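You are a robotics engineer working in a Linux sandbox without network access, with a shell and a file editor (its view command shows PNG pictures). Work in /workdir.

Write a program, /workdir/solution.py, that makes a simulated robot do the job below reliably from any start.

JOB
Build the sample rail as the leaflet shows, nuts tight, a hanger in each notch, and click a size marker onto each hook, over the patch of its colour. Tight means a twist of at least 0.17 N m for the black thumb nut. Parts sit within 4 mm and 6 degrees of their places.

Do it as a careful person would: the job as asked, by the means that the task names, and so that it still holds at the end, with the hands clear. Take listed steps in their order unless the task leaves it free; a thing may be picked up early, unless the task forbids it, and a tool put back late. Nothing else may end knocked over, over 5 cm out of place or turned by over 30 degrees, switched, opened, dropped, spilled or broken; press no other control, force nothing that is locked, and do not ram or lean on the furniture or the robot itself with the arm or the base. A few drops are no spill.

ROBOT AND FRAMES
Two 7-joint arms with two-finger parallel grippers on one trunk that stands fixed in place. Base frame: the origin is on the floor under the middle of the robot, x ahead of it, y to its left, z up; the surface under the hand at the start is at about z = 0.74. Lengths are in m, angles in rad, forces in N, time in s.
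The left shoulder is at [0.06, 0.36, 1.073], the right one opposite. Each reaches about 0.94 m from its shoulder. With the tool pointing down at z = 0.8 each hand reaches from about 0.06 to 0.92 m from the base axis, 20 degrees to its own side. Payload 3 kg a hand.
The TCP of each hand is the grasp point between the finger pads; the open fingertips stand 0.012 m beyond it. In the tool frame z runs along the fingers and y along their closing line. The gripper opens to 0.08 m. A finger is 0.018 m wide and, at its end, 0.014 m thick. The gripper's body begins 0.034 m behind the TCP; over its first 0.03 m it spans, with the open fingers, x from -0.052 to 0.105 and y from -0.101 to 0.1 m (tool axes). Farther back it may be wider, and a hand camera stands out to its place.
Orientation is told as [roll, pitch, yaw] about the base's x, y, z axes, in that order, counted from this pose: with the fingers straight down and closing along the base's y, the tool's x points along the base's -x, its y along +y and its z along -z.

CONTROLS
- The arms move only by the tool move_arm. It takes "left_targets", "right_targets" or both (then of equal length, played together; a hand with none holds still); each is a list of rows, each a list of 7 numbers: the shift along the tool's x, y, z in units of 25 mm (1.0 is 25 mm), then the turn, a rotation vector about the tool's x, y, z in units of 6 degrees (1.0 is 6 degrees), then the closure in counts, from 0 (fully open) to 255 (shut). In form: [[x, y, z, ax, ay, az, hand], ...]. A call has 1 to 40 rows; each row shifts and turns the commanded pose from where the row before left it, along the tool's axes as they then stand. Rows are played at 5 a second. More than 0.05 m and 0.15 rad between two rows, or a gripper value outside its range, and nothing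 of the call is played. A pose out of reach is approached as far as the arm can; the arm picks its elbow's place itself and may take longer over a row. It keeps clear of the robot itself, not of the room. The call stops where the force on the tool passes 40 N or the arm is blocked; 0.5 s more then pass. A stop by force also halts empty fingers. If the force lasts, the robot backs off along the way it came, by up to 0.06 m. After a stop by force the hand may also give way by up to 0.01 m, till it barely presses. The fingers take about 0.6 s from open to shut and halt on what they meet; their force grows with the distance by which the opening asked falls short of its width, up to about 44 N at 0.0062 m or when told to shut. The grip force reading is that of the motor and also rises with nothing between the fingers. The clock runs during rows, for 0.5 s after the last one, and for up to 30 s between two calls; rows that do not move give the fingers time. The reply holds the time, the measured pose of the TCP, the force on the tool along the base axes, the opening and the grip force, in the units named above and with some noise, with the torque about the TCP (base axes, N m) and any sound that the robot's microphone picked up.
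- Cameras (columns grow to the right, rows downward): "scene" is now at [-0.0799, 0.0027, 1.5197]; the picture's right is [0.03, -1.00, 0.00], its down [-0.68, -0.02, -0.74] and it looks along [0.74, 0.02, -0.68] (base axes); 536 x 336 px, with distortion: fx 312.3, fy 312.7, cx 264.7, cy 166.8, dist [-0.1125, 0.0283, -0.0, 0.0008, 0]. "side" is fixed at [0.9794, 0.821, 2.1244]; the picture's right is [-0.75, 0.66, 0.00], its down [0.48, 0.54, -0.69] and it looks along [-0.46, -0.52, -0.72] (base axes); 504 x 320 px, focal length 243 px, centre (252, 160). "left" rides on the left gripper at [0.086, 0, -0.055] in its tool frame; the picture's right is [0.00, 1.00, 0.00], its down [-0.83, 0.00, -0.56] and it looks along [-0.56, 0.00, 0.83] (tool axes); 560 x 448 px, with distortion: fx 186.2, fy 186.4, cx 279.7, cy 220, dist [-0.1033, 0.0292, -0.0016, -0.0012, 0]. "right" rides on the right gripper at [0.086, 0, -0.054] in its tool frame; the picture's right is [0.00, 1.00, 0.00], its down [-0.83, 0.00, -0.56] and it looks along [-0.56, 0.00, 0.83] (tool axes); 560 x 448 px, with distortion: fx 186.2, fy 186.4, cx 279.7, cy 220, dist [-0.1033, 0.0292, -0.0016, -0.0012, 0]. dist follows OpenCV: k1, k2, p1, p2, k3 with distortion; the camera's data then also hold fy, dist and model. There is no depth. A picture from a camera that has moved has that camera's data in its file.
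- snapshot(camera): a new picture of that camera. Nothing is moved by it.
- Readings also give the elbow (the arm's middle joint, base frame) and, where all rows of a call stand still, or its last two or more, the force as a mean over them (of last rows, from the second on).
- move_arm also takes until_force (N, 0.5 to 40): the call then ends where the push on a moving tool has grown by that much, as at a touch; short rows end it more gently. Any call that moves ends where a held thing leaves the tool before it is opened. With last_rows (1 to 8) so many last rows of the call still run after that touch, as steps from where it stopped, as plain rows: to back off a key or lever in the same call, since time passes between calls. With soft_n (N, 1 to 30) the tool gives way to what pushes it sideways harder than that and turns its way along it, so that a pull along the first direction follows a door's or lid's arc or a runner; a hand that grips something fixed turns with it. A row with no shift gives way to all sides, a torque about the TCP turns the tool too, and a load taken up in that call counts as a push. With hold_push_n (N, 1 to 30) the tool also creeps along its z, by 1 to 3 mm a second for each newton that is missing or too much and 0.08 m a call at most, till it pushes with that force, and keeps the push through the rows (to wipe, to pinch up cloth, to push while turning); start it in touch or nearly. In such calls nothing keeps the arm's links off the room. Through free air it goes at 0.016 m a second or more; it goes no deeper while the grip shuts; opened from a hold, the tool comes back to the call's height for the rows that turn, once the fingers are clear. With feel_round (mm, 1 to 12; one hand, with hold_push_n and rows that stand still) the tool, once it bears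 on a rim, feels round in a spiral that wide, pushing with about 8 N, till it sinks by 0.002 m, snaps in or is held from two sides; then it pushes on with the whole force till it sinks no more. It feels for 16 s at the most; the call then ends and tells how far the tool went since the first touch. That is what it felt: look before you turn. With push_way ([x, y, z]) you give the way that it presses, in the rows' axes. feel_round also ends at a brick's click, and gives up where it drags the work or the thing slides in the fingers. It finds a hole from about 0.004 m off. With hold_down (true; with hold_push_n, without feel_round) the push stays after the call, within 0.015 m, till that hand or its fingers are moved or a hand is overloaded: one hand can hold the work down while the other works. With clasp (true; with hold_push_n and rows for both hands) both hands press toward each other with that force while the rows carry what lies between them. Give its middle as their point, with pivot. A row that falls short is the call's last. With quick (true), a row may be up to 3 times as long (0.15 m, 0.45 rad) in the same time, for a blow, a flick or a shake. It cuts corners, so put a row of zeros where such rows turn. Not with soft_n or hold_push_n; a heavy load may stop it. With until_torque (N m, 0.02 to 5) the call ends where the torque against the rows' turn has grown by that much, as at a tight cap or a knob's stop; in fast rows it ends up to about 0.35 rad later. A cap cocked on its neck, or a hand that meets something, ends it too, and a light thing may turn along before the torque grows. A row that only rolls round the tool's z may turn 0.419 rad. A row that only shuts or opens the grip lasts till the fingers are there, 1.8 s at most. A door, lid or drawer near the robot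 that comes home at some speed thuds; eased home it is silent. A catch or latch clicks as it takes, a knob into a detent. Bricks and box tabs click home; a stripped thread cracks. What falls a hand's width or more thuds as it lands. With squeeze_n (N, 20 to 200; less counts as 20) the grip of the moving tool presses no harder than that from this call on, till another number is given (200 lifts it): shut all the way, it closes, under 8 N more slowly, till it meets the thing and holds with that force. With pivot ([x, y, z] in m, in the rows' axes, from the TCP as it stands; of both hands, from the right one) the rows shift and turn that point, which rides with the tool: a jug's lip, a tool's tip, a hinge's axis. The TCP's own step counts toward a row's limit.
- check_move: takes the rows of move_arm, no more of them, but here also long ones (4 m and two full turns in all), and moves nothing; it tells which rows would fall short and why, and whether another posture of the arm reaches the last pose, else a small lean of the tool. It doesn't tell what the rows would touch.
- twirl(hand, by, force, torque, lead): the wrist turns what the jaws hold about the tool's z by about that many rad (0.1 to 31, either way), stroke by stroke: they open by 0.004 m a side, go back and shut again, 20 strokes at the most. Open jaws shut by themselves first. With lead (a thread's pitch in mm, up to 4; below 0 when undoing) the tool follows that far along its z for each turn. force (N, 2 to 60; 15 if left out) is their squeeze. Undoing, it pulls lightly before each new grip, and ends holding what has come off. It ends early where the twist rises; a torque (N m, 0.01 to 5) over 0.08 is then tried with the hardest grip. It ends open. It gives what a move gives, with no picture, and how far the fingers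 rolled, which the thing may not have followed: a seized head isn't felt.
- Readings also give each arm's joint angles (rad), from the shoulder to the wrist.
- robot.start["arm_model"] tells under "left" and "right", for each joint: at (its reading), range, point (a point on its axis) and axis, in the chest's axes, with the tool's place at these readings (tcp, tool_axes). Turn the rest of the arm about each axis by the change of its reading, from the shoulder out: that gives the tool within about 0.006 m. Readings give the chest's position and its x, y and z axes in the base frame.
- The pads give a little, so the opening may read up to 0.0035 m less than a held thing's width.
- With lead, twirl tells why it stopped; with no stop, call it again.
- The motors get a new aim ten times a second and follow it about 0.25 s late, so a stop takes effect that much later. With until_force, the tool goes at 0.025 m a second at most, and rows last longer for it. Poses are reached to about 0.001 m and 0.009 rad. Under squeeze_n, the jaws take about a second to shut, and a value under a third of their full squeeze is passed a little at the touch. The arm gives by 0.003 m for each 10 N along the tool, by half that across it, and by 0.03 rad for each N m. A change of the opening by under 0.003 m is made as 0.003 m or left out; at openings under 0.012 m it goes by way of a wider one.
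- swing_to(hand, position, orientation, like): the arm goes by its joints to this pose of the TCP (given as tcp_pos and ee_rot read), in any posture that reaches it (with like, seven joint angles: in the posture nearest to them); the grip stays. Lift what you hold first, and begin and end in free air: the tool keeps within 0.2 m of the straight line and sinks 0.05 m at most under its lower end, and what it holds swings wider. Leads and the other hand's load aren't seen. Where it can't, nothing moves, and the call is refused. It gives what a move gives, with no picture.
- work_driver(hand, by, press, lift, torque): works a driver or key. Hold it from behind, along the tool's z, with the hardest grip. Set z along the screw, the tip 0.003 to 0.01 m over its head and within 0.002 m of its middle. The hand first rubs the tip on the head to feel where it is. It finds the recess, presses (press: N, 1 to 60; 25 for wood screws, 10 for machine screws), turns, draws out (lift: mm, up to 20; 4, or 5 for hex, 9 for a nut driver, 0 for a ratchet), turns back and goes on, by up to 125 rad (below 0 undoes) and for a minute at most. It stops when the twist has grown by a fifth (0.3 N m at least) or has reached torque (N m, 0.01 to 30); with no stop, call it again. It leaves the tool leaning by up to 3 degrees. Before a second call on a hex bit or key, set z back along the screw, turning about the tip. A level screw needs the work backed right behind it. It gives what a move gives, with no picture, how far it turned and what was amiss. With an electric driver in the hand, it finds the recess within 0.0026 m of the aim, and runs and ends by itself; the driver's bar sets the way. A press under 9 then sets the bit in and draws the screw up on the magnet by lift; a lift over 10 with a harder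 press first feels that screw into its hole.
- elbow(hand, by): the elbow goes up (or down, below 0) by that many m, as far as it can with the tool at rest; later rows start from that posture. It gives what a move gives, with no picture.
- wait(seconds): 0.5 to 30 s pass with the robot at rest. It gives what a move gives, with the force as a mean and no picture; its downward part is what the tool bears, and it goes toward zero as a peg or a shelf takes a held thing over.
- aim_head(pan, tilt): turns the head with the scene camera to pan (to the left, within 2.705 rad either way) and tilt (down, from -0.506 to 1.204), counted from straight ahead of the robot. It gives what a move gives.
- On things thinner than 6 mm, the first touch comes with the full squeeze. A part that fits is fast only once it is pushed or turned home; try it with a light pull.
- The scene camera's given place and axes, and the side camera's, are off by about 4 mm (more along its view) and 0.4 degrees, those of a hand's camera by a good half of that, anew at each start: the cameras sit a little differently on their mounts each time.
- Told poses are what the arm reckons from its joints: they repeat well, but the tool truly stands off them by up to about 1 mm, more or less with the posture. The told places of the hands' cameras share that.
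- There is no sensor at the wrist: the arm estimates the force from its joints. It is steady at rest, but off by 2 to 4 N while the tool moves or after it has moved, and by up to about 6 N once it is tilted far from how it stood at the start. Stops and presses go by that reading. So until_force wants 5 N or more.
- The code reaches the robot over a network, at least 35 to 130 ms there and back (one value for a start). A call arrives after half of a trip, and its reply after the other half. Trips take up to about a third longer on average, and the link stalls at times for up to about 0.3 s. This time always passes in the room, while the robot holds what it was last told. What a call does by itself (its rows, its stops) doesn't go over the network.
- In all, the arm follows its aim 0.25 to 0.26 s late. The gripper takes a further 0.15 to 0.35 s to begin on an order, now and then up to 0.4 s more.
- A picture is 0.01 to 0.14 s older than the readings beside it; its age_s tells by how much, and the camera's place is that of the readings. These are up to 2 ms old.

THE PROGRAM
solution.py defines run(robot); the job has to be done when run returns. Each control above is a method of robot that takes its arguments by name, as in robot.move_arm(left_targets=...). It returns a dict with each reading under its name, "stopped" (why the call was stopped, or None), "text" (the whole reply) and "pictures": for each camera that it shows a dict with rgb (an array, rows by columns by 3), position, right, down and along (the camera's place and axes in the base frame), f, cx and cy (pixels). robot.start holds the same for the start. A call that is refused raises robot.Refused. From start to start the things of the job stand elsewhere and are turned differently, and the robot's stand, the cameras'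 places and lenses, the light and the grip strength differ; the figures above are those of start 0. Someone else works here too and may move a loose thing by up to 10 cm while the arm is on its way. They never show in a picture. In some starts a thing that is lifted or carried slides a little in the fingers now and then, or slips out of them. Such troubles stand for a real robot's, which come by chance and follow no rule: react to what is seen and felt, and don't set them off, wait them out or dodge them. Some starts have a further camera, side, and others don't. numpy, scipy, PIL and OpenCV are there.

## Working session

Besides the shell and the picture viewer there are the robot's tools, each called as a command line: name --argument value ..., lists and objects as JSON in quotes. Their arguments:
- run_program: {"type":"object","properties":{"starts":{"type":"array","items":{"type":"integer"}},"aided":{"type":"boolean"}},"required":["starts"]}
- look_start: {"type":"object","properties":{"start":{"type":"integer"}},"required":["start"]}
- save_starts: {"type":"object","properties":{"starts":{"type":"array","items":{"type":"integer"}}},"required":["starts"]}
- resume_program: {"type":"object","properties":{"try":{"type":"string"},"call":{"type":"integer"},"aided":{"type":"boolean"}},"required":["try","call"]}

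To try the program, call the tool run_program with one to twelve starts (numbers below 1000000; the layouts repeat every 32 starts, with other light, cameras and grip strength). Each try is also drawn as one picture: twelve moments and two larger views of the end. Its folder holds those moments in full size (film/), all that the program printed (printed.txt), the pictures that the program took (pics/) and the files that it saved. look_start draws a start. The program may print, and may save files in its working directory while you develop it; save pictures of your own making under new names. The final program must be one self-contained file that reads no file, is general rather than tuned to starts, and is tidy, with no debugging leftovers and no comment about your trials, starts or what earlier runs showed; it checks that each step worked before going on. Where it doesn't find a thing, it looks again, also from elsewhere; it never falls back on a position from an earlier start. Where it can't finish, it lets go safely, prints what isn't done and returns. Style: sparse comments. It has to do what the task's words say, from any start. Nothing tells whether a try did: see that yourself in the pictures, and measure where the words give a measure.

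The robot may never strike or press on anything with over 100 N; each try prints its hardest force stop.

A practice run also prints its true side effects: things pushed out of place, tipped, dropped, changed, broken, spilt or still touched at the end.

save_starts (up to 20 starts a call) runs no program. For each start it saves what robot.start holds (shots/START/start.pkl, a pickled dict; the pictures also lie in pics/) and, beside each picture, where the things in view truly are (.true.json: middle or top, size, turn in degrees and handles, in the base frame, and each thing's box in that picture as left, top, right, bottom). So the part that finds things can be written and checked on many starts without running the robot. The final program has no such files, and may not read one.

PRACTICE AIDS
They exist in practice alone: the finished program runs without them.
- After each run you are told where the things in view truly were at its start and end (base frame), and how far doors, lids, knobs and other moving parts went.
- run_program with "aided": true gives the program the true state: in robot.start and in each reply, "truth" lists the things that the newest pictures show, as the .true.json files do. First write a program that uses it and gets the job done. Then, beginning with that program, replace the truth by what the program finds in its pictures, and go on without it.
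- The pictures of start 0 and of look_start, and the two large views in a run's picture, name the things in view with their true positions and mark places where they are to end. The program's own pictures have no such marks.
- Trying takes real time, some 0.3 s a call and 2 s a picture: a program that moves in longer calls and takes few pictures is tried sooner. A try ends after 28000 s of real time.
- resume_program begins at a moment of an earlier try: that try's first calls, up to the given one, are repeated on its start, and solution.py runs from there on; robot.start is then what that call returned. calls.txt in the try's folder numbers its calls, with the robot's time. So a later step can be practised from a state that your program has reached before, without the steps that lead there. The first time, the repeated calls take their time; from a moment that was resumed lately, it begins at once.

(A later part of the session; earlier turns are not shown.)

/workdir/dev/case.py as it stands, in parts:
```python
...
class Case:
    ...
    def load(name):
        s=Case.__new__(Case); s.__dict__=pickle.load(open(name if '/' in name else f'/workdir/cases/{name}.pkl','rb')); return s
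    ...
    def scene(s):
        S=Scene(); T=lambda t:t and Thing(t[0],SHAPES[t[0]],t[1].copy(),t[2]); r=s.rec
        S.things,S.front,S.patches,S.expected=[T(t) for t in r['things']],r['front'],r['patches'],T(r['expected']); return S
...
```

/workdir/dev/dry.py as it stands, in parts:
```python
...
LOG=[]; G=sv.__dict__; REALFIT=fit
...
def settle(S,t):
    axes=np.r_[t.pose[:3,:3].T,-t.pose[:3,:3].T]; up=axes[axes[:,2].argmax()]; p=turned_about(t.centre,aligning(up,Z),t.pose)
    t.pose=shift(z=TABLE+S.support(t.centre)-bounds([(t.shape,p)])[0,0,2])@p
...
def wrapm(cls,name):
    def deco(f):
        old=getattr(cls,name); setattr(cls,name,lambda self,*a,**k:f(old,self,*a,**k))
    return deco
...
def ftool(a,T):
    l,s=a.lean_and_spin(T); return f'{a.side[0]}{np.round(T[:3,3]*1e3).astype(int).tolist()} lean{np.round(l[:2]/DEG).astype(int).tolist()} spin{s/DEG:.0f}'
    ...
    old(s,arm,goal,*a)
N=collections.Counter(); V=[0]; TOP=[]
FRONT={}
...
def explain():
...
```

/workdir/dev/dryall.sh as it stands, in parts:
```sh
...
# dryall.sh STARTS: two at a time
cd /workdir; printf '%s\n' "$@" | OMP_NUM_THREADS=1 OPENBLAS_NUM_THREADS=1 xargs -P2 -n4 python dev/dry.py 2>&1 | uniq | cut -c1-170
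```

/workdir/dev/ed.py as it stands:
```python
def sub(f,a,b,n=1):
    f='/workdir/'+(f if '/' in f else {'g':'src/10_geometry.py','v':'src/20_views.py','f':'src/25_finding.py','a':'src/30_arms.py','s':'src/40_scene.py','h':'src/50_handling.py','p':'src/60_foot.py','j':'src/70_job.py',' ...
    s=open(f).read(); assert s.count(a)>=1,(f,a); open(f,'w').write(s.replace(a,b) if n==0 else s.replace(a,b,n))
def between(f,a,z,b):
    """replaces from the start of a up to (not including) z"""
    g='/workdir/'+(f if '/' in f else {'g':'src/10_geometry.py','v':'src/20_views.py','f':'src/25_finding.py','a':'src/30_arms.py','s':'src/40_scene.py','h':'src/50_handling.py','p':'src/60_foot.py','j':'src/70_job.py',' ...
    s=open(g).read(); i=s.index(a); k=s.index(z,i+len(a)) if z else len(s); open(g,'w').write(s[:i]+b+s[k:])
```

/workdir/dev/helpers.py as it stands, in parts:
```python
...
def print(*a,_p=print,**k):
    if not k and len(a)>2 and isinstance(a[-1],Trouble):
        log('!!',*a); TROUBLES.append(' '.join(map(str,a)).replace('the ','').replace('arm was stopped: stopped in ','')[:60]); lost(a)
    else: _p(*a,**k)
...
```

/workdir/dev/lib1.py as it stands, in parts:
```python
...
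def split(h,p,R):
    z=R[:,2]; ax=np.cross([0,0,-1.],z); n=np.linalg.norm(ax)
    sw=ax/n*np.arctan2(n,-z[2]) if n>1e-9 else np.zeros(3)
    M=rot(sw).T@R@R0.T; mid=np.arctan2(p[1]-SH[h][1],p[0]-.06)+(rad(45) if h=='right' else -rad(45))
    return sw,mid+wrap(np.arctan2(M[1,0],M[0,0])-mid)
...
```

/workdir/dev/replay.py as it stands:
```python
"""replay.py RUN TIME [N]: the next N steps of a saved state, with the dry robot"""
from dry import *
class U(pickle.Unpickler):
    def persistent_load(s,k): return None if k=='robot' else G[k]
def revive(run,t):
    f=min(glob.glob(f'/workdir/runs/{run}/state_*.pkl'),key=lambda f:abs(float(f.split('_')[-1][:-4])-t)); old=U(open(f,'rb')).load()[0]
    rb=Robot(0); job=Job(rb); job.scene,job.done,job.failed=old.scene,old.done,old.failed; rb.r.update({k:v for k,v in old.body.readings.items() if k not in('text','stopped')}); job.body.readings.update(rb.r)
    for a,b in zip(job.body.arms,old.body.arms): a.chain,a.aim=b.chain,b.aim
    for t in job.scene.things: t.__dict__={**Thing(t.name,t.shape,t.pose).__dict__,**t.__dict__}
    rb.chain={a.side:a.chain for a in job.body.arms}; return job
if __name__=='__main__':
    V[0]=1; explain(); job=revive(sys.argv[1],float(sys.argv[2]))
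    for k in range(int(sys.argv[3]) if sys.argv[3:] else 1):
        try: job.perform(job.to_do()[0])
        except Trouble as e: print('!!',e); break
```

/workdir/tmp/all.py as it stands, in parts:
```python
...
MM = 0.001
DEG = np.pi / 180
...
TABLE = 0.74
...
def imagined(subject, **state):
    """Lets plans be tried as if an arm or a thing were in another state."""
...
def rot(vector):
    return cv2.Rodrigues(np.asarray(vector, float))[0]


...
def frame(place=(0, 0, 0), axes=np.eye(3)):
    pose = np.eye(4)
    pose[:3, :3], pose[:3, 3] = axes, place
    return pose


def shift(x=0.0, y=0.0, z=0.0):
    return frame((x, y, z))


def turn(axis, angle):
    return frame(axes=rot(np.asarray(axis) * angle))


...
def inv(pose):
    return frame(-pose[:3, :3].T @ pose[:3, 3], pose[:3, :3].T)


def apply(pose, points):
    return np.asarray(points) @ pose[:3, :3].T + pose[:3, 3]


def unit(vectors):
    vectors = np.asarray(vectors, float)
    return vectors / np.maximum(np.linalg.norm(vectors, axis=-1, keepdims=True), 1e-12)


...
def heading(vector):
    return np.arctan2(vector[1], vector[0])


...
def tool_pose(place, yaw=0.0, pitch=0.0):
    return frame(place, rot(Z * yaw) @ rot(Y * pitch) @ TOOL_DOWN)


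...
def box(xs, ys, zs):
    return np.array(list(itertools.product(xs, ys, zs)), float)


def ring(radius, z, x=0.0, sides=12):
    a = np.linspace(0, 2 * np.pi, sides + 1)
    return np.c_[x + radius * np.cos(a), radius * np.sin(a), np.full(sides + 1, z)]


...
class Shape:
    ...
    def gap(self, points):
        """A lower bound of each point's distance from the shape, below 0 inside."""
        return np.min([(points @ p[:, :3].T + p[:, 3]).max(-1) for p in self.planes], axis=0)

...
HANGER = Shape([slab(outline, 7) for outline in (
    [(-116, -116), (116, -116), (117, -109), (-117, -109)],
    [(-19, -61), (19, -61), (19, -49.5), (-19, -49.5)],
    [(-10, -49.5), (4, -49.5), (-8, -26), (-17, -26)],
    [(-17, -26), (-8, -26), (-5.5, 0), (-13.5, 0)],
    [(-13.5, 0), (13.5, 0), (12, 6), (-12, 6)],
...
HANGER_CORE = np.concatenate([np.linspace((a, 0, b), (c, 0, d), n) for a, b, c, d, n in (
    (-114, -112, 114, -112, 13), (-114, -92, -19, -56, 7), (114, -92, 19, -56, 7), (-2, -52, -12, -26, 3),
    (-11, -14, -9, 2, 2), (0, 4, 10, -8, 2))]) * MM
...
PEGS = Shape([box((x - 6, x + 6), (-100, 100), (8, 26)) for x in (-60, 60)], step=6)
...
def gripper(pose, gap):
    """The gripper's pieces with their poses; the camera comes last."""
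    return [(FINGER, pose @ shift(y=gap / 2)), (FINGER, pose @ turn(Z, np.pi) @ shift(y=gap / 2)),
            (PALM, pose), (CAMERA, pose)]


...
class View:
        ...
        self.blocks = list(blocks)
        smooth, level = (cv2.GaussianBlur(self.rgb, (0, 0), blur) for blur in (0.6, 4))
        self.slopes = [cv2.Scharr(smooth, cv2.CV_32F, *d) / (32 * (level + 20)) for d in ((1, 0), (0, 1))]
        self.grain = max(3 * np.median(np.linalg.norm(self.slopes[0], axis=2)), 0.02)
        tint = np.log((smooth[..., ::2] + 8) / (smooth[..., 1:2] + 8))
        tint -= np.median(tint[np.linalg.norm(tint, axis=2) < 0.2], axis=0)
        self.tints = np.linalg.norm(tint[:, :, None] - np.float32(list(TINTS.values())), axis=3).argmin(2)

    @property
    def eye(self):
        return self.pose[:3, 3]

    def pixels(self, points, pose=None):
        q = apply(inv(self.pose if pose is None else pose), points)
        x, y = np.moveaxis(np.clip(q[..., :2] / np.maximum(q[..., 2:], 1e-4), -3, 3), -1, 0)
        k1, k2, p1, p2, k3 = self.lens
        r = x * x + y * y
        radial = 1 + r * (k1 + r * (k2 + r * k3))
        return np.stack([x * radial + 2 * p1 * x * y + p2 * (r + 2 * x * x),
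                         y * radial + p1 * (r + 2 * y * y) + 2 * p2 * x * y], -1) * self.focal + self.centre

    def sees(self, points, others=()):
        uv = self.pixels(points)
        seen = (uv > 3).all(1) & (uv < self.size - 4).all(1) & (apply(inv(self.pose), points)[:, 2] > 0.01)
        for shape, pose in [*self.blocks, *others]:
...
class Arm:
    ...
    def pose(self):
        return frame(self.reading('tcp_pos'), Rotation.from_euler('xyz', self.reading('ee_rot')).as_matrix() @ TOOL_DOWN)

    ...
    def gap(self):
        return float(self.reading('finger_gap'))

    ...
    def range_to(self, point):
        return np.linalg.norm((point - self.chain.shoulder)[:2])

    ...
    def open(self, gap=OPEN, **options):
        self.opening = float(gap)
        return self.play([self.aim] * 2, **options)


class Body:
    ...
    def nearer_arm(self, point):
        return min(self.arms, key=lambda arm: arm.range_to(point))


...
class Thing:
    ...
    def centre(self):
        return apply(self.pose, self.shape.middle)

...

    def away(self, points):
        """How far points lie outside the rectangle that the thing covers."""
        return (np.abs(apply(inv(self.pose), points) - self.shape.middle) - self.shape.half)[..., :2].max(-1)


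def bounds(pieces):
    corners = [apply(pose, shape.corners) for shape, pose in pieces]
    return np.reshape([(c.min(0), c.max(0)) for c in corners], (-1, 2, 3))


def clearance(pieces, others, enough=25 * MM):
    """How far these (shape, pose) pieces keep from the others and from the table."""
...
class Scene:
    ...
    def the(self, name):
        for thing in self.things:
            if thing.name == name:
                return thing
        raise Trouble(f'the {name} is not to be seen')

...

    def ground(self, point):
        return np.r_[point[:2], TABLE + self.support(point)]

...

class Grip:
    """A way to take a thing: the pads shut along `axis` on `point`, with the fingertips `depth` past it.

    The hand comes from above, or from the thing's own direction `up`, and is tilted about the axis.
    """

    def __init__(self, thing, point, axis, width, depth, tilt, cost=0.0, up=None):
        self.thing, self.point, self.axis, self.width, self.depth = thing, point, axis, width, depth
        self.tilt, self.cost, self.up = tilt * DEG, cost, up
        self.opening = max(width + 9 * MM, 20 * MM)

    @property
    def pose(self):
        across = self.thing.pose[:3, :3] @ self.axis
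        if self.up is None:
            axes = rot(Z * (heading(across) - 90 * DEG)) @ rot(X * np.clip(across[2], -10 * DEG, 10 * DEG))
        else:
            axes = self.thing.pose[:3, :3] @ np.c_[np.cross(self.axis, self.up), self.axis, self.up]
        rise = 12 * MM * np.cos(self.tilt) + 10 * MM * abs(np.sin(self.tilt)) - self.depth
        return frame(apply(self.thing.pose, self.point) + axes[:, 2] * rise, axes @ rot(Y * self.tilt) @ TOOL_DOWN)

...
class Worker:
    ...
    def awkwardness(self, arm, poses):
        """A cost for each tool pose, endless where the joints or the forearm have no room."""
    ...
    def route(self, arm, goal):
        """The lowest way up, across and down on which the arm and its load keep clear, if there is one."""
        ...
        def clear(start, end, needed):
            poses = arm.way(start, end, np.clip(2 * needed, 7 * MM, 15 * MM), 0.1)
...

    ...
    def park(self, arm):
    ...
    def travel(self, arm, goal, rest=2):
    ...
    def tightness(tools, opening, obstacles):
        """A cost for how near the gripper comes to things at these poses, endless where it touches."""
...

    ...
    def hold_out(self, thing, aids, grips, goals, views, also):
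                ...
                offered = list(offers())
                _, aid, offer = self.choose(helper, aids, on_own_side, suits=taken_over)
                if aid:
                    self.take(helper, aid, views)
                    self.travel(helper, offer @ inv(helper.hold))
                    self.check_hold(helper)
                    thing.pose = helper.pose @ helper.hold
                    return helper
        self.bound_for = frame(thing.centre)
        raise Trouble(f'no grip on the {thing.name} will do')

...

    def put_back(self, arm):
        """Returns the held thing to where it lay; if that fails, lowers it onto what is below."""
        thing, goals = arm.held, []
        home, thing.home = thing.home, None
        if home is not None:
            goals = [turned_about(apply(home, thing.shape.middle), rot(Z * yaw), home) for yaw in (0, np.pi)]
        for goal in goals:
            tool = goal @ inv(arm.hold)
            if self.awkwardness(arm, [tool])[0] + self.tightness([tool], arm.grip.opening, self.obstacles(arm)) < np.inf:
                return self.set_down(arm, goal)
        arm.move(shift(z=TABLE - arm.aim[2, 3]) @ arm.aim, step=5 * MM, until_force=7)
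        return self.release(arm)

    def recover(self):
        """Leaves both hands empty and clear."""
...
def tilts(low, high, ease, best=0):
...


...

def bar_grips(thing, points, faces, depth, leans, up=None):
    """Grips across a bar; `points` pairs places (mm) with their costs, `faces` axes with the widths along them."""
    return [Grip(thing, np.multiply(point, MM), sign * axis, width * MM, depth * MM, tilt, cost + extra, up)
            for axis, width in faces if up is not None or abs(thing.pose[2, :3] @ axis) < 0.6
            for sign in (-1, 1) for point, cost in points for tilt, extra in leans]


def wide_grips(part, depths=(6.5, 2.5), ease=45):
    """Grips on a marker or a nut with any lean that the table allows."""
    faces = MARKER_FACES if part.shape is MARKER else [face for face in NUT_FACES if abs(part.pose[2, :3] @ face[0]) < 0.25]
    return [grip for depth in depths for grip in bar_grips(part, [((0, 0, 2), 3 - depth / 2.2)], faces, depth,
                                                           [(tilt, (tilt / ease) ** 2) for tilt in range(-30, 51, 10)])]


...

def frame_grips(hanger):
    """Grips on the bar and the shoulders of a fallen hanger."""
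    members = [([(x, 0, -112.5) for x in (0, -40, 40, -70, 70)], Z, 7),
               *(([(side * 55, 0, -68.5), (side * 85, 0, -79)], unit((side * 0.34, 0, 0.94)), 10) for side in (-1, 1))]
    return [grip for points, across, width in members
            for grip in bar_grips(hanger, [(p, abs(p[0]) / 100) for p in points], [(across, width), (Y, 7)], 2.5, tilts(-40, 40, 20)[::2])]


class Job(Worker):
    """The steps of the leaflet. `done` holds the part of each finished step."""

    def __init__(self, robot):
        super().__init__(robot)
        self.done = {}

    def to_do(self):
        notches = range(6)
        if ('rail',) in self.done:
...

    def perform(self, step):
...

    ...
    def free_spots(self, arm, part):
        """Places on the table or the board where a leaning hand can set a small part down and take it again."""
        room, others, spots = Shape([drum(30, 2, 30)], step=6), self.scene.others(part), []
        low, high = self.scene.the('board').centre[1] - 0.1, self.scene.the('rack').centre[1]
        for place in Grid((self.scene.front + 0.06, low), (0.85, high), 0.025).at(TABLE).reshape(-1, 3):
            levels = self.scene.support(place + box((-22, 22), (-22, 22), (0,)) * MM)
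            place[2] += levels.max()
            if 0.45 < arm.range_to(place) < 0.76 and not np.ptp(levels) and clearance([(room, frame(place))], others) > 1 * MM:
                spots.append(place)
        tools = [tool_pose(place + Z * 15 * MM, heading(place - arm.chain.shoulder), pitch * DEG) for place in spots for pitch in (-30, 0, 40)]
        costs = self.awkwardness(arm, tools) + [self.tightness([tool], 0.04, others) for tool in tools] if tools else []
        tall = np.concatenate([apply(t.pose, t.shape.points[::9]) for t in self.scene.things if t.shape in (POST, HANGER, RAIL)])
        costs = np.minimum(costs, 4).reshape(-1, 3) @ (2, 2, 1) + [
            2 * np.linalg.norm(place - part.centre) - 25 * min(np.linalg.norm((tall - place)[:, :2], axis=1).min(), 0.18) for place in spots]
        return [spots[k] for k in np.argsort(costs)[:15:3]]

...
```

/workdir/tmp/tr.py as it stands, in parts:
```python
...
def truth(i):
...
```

```bash
cd /workdir/dev && cat > fallen.py <<'E'
"""fallen.py [v] [i...|a:b]: real fallen hangers from saved states, dry"""
from replay import *
import os
F='/workdir/cases/fallen.pkl'
if not os.path.exists(F):
    out=[]
    for d in sorted(glob.glob('/workdir/runs/0[23]*')):
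        seen=[]
        for f in sorted(glob.glob(d+'/state_*.pkl'),key=lambda f:float(f.split('_')[-1][:-4])):
            try: j=U(open(f,'rb')).load()[0]
            except Exception as e: break
            for k,t in enumerate(j.scene.things):
                if t.name=='hanger' and not t.built and t.centre[2]<.785 and all(np.linalg.norm(t.centre-c)>.02 for c in seen) and j.done.get(('rail',)):
                    seen.append(t.centre); out.append((d.split('/')[-1],float(f.split('_')[-1][:-4]),k))
    pickle.dump(out,open(F,'wb'))
C=pickle.load(open(F,'rb'))
def case(i):
    run,t,k=C[i]; job=revive(run,t); S=job.scene; h=S.things[k]; job.failed=[]; S.__dict__.setdefault('expected',None)
    if not any(t.name=='pegs' for t in S.things): S.things.append(Thing('pegs',PEGS,S.the('rack').pose))
    S.things=[t for t in S.things if t is h or t.name!='hanger' or t.built or t.stands]; job.done={s:p for s,p in job.done.items() if p or s[0]!='hanger'}
    job.fetch=lambda *a:(h,job.body.nearer_arm(h.centre)); job.found_seated=lambda *a:None
    for a in job.body.arms: job.park(a)
    return job,h
def picks(n):
    A=[a for a in sys.argv[1:] if a!='v']
    return [i for a in A for i in (range(n)[slice(*[int(x) if x else None for x in a.split(':')])] if ':' in a else [int(a)])]
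if __name__=='__main__':
  V[0]='v' in sys.argv; explain() if V[0] else 0
  for i in picks(len(C)):
    job,h=case(i); t0=time.process_time(); G0=[]; old=job.grasp
    d=f'{C[i][0][-3:]} n{sum(t.built for t in job.scene.things if t.name=="hanger")} {np.round((h.centre-job.done["rail",].centre*[1,1,0])*1e3)} yaw{heading(h.pose[:3,0])/DEG:.0f} tilt{np.arccos(h.pose[2,2])/DEG:.0f}'
    job.grasp=lambda arm,g,*a:(G0.append(f'{arm.side[0]}{np.round(g.point[::2]*1e3)}t{g.tilt/DEG:.0f}s{getattr(g,"skew",0)/DEG:.0f}'),old(arm,g,*a))
    for k in range(4):
        c=h.centre
        try: job.perform(next(s for s in job.to_do() if s[0]=='hanger')); r='ok'; break
        except Trouble as e:
            r=f'!! {e}'
            if np.linalg.norm(h.centre-c)<.005 or any(a.held for a in job.body.arms): break
            G0.append(f'drag{np.round((h.centre-c)[:2]*1e3)}'); job.recover()
    print(i,d,r,*G0,f'cpu{time.process_time()-t0:.0f}',LOG[:1] or '',flush=True); LOG.clear()
E
python fallen.py; (timeout 570 python fallen.py 0::2 > ../tmp/f0.txt 2>&1 &  timeout 570 python fallen.py 1::2 > ../tmp/f1.txt 2>&1; wait); sort -n ../tmp/f0.txt ../tmp/f1.txt
```

```text
0 192 n0 [107.  51. 749.] yaw-128 tilt91 !! no grip on the hanger will do cpu2 
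1 193 n1 [ 99. 151. 753.] yaw4 tilt90 !! no grip on the hanger will do cpu2 
2 193 n1 [127. -37. 749.] yaw149 tilt94 !! no grip on the hanger will do cpu2 
3 203 n1 [116. -61. 751.] yaw148 tilt93 !! no grip on the hanger will do cpu33 
4 203 n1 [ 88. 207. 772.] yaw-18 tilt89 ok l[-85. -79.]t-20s0 r[0. 0.]t0s0 cpu20 
5 205 n1 [156. 215. 756.] yaw26 tilt100 ok l[ -70. -112.]t20s0 r[0. 0.]t0s0 cpu25 
6 205 n2 [135. -73. 750.] yaw169 tilt93 !! no grip on the hanger will do cpu2 
7 205 n2 [ 56. 172. 773.] yaw89 tilt73 ok l[  40. -112.]t-20s0 r[0. 0.]t0s0 cpu29 
8 207 n5 [ 75. 145. 757.] yaw136 tilt94 ok l[ 85. -79.]t-40s0 r[0. 0.]t-10s0 cpu26 
9 210 n0 [ 84. -91. 750.] yaw138 tilt88 !! no grip on the hanger will do cpu2 
10 210 n3 [ 27. 200. 751.] yaw85 tilt89 ok l[   0. -112.]t40s0 r[0. 0.]t-10s0 cpu19 
11 211 n2 [ 50.  80. 754.] yaw97 tilt83 ok l[ 85. -79.]t-20s0 r[0. 0.]t0s0 cpu27 
12 211 n5 [ 51. 101. 757.] yaw114 tilt93 ok l[ 85. -79.]t-20s0 r[0. 0.]t0s0 cpu24 
13 215 n0 [  91. -113.  752.] yaw136 tilt89 ok r[  70. -112.]t-20s0 l[0. 0.]t0s0 cpu25 
14 215 n1 [ 44. 171. 769.] yaw56 tilt87 !! no grip on the hanger will do cpu60 
15 216 n2 [ 54.  86. 757.] yaw91 tilt85 ok l[ 85. -79.]t-20s0 r[0. 0.]t0s0 cpu32 
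16 216 n5 [148. 304. 771.] yaw12 tilt90 ok l[   0. -112.]t0s0 r[0. 0.]t0s0 cpu21 
17 250 n2 [ 76. 176. 757.] yaw76 tilt94 ok l[   0. -112.]t-20s0 r[0. 0.]t0s0 cpu19 
18 250 n4 [ 22. 204. 753.] yaw97 tilt89 ok l[  70. -112.]t20s0 r[0. 0.]t0s0 cpu18 
19 250 n5 [ 85. 333. 771.] yaw-6 tilt89 ok l[   0. -112.]t0s0 r[0. 0.]t0s0 cpu17 
20 328 n4 [ 58. 181. 768.] yaw100 tilt74 ok l[ 55. -68.]t-20s0 r[0. 0.]t-10s0 cpu26 
21 330 n3 [ 60. 293. 770.] yaw3 tilt90 ok l[-85. -79.]t-20s0 r[0. 0.]t0s0 cpu21 
22 335 n0 [157. 172. 758.] yaw-0 tilt103 ok l[ -70. -112.]t-20s0 r[0. 0.]t0s0 cpu26 
23 335 n0 [ 60. 193. 761.] yaw-3 tilt95 ok l[-85. -79.]t0s0 r[0. 0.]t0s0 cpu27 
24 335 n0 [ 99. 165. 757.] yaw-7 tilt100 ok l[ -40. -112.]t20s0 r[0. 0.]t0s0 cpu26 
25 335 n3 [107.  63. 748.] yaw134 tilt88 !! no grip on the hanger will do cpu2 
26 335 n3 [ 79. 258. 774.] yaw78 tilt69 ok l[-55. -68.]t0s0 r[0. 0.]t0s0 cpu25 
27 342 n4 [ 57. 136. 756.] yaw107 tilt93 ok l[ 55. -68.]t-20s0 r[0. 0.]t-10s0 cpu26 
28 347 n2 [ 73. 114. 752.] yaw-131 tilt88 ok l[  40. -112.]t-20s0 r[0. 0.]t0s0 cpu25 
29 429 n0 [102. -21. 751.] yaw126 tilt87 !! no grip on the hanger will do cpu2 
30 430 n4 [152. 136. 759.] yaw-169 tilt80 !! no grip on the hanger will do cpu3 
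```

```bash
cd /workdir/dev && python - <<'E'
from ed import *
sub('h','''    The hand comes from above, or from the thing's own direction `up`, and is tilted about the axis.
    """

    def __init__(self, thing, point, axis, width, depth, tilt, cost=0.0, up=None):
        self.thing, self.point, self.axis, self.width, self.depth = thing, point, axis, width, depth
        self.tilt, self.cost, self.up = tilt * DEG, cost, up
        self.opening = max(width + 9 * MM, 20 * MM)
''','''    The hand comes from above, or from the thing's own direction `up`, and is tilted about the axis.
    With a `skew` the pads are not square to the thing, and turn it as they shut.
    """

    def __init__(self, thing, point, axis, width, depth, tilt, cost=0.0, up=None, skew=0):
        self.thing, self.point, self.axis, self.width, self.depth = thing, point, axis, width, depth
        self.tilt, self.cost, self.up, self.skew = tilt * DEG, cost + abs(skew) / 4, up, skew * DEG
        self.opening = max(width / np.cos(self.skew) + 20 * MM * abs(np.tan(self.skew)) + 9 * MM, 20 * MM)
''')
sub('h',"rot(Z * (heading(across) - 90 * DEG))","rot(Z * (heading(across) - 90 * DEG + self.skew))")
between('j','def bar_grips','def wide_grips','''def bar_grips(thing, points, faces, depth, leans, up=None, skews=(0,)):
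    """Grips across a bar; `points` pairs places (mm) with their costs, `faces` axes with the widths along them."""
    return [Grip(thing, np.multiply(point, MM), sign * axis, width * MM, depth * MM, tilt, cost + extra, up, skew)
            for axis, width in faces if up is not None or abs(thing.pose[2, :3] @ axis) < 0.6
            for sign in (-1, 1) for point, cost in points for tilt, extra in leans for skew in skews]


''')
between('j','def frame_grips','class Job','''def frame_grips(hanger):
    """Grips on the bar, the shoulders and the neck of a fallen hanger."""
    members = [([(x, 0, -112.5) for x in (0, -40, 40, -70, 70)], Z, 7), ([(-7.5, 0, -38)], unit((0.93, 0, 0.37)), 10.5),
               *(([(side * 55, 0, -68.5), (side * 85, 0, -79)], unit((side * 0.34, 0, 0.94)), 10) for side in (-1, 1))]
    return [grip for points, across, width in members
            for grip in bar_grips(hanger, [(p, abs(p[0]) / 100) for p in points], [(across, width), (Y, 7)], 2.5,
                                  tilts(-30, 50, 20), skews=(0, -18, 18, -35, 35))]


''')
E
(timeout 570 python fallen.py 0 1 2 3 6 > ../tmp/f0.txt 2>&1 &  timeout 570 python fallen.py 9 14 25 29 30 > ../tmp/f1.txt 2>&1; wait); sort -n ../tmp/f0.txt ../tmp/f1.txt
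```

```text
0 192 n0 [107.  51. 749.] yaw-128 tilt91 ok l[ 85. -79.]t40s0 r[0. 0.]t-10s0 cpu58 
1 193 n1 [ 99. 151. 753.] yaw4 tilt90 ok l[ -8. -38.]t30s0 r[0. 0.]t0s0 cpu37 
2 193 n1 [127. -37. 749.] yaw149 tilt94 !! no grip on the hanger will do cpu7 
3 203 n1 [116. -61. 751.] yaw148 tilt93 ok r[  70. -112.]t-10s35 l[0. 0.]t0s0 cpu44 
6 205 n2 [135. -73. 750.] yaw169 tilt93 !! no grip on the hanger will do cpu9 
9 210 n0 [ 84. -91. 750.] yaw138 tilt88 !! no grip on the hanger will do cpu8 
14 215 n1 [ 44. 171. 769.] yaw56 tilt87 !! no grip on the hanger will do cpu78 
25 335 n3 [107.  63. 748.] yaw134 tilt88 ok l[ -40. -112.]t-20s-35 r[0. 0.]t0s0 cpu44 
29 429 n0 [102. -21. 751.] yaw126 tilt87 !! no grip on the hanger will do cpu8 
30 430 n4 [152. 136. 759.] yaw-169 tilt80 !! no grip on the hanger will do cpu9 
```

```bash
cd /workdir/dev && python - <<'E'
from ed import *
sub('h','''    def put_back(self, arm):''','''    def drags(self, thing):
        """Ways to slide a thing toward open space under the shut fingertips, as (cost, arm, tool pose, shift)."""
        def cramp(move):
            place = thing.centre + move
            return (max(self.body.nearer_arm(place).range_to(place) - 0.7, 0) - min(self.scene.elbow_room(place), 0.15)) / (8 * MM)

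        def room(move):
            moved = [(thing.shape, frame(move + 4 * MM * Z) @ thing.pose)]
            return min(clearance(moved, others, 0), bounds(moved)[0, 0, 0] - self.scene.front - 25 * MM)

        others = self.scene.others(thing)
        ways = [list(itertools.takewhile(lambda move: room(move) > room(0 * X) - 1 * MM, np.outer(range(11), step)))
                for step in ring(15, 0, sides=16)[1:] * MM]
        ways = [(way, gains) for way in ways if min(gains := [cramp(move) - cramp(0 * X) for move in way]) < -1]
        tools = [frame(top) @ attitude for top in thing.tops for attitude in FINGERTIPS]
        tools = [tool for tool in tools if clearance(gripper(tool, 0), others, 4 * MM) > 3 * MM]
        for arm in self.body.arms:
            costs = self.awkwardness(arm, tools)
            for k in np.argsort(costs)[:min(np.isfinite(costs).sum(), 60)]:
                for way, gains in ways:
                    poses = [frame(move) @ tools[k] for move in way]
                    strain = self.awkwardness(arm, poses) + [self.tightness([pose], 6 * MM, others) for pose in poses]
                    totals = np.maximum.accumulate(strain) / 2 + np.where(np.less(gains, -1), gains, np.inf)
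                    if totals.min() < np.inf:
                        yield totals.min(), arm, tools[k], way[totals.argmin()]

    def drag(self, thing):
        """Draws a thing that no grip reaches toward open space, if there is a way."""
        for _, arm, tool, move in sorted(self.drags(thing), key=lambda drag: drag[0])[:30]:
            above = shift(z=10 * MM) @ tool
            with imagined(arm, opening=0), imagined(arm.other, grip=None):
                reached = self.route(arm, above) and self.route(arm, frame(move) @ above)
            if reached:
                arm.open(0)
                self.travel(arm, above)
                arm.settle(frame(-unit(move) * MM) @ above)
                if arm.move(shift(z=-18 * MM) @ arm.aim, step=2 * MM, until_force=6):
                    arm.move(frame(move) @ arm.aim, step=6 * MM, until_force=25)
                return arm.move(shift(z=12 * MM) @ arm.aim, step=6 * MM)
        return None

    def put_back(self, arm):''')
sub('h','''class Grip:''','''def on_fingertips(tool):
    """The tool pose shifted so that the shut fingers touch down at the origin."""
    tips = apply(tool, box((-9, 9), (-12, 12), (11.5,)) * MM)
    return frame(-tips[tips[:, 2] < tips[:, 2].min() + 0.1 * MM].mean(0)) @ tool


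FINGERTIPS = [on_fingertips(tool_pose(0 * Z, way * DEG, lean * DEG) @ turn(Z, spin * DEG)) for lean in (0, 14, 27, 39, 50, 60)
              for way in range(0, 360, 30 if lean else 360) for spin in range(0, 360, 30)]


class Grip:''')
sub('s','''    def away(self, points):''','''    @property
    def tops(self):
        """Places on its upper side."""
        length = np.diag(self.shape.half)[self.shape.half.argmax()]
        core = HANGER_CORE[::2] if self.shape is HANGER else self.shape.solids[0].mean(0) + np.outer((-0.4, 0, 0.4), length)
        columns = apply(self.pose, core)[:, None] + np.outer(range(40), Z * MM / 2)
        return columns[range(len(core)), (self.shape.gap(apply(inv(self.pose), columns)) > 0).argmax(1)]

    def away(self, points):''')
sub('s','''    def ground(self, point):''','''    def elbow_room(self, point):
        """How far a place lies from everything tall."""
        tall = np.concatenate([apply(t.pose, t.shape.points[::9]) for t in self.things])
        return np.linalg.norm((tall[tall[:, 2] > TABLE + 0.06] - point)[:, :2], axis=1).min()

    def ground(self, point):''')
between('j',"        tall = np.concatenate(","        return [spots[k]","""        costs = np.minimum(costs, 4).reshape(-1, 3) @ (2, 2, 1) + [
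            2 * np.linalg.norm(place - part.centre) - 25 * min(self.scene.elbow_room(place), 0.18) for place in spots]
""")
sub('h',"""        self.bound_for = frame(thing.centre)
""","""        self.drag(thing)
        self.bound_for = frame(thing.centre)
""")
sub('dev/dry.py',"N=collections.Counter();","""@wrapm(Arm,'move')
def _(old,s,*g,**k):
    if k.get('until_force')==6: old(s,shift(z=-.01)@s.aim); return 'touch'
    if k.get('until_force')==25: DRAGGED[0].pose=frame((g[0]-s.aim)[:3,3])@DRAGGED[0].pose; N['drag']+=1; V[0] and print('  drag',ftool(s,s.aim),np.round((g[0]-s.aim)[:2,3]*1e3))
    return old(s,*g,**k)
DRAGGED=[0]
@wrapm(Worker,'drag')
def _(old,s,t): DRAGGED[0]=t; return old(s,t)
N=collections.Counter();""")
E
(timeout 570 python fallen.py 2 6 9 > ../tmp/f0.txt 2>&1 &  timeout 570 python fallen.py 29 30 14 > ../tmp/f1.txt 2>&1; wait); sort -n ../tmp/f0.txt ../tmp/f1.txt
```

```text
2 193 n1 [127. -37. 749.] yaw149 tilt94 ok drag[  0. 135.] l[ -8. -38.]t-20s-18 r[0. 0.]t0s0 cpu54 
6 205 n2 [135. -73. 750.] yaw169 tilt93 !! no grip on the hanger will do drag[-29. -69.] drag[-45.   0.] cpu66 
9 210 n0 [ 84. -91. 750.] yaw138 tilt88 ok drag[ 57. 139.] l[  70. -112.]t10s18 r[0. 0.]t0s0 cpu70 
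14 215 n1 [ 44. 171. 769.] yaw56 tilt87 ok drag[30.  0.] l[   0. -112.]t-20s0 r[0. 0.]t0s0 cpu130 
29 429 n0 [102. -21. 751.] yaw126 tilt87 ok drag[ 46. 111.] l[ 55. -68.]t-20s-18 r[0. 0.]t0s0 cpu68 
30 430 n4 [152. 136. 759.] yaw-169 tilt80 ok drag[ 0. 45.] l[ 55. -68.]t-10s0 r[0. 0.]t0s0 cpu52 
```

```bash
cd /workdir; wc -l src/*.py; ls runs | tail -20
```

```text
   257 src/10_geometry.py
   155 src/20_views.py
   216 src/25_finding.py
   186 src/30_arms.py
   321 src/40_scene.py
   480 src/50_handling.py
    97 src/60_foot.py
   481 src/70_job.py
  2193 total
037_start331
037_start335
037_start339
037_start340
037_start342
037_start345
037_start347
037_start350
038_start416
038_start418
038_start419
038_start421
038_start422
038_start423
038_start425
038_start428
038_start429
038_start430
038_start432
038_start433
```

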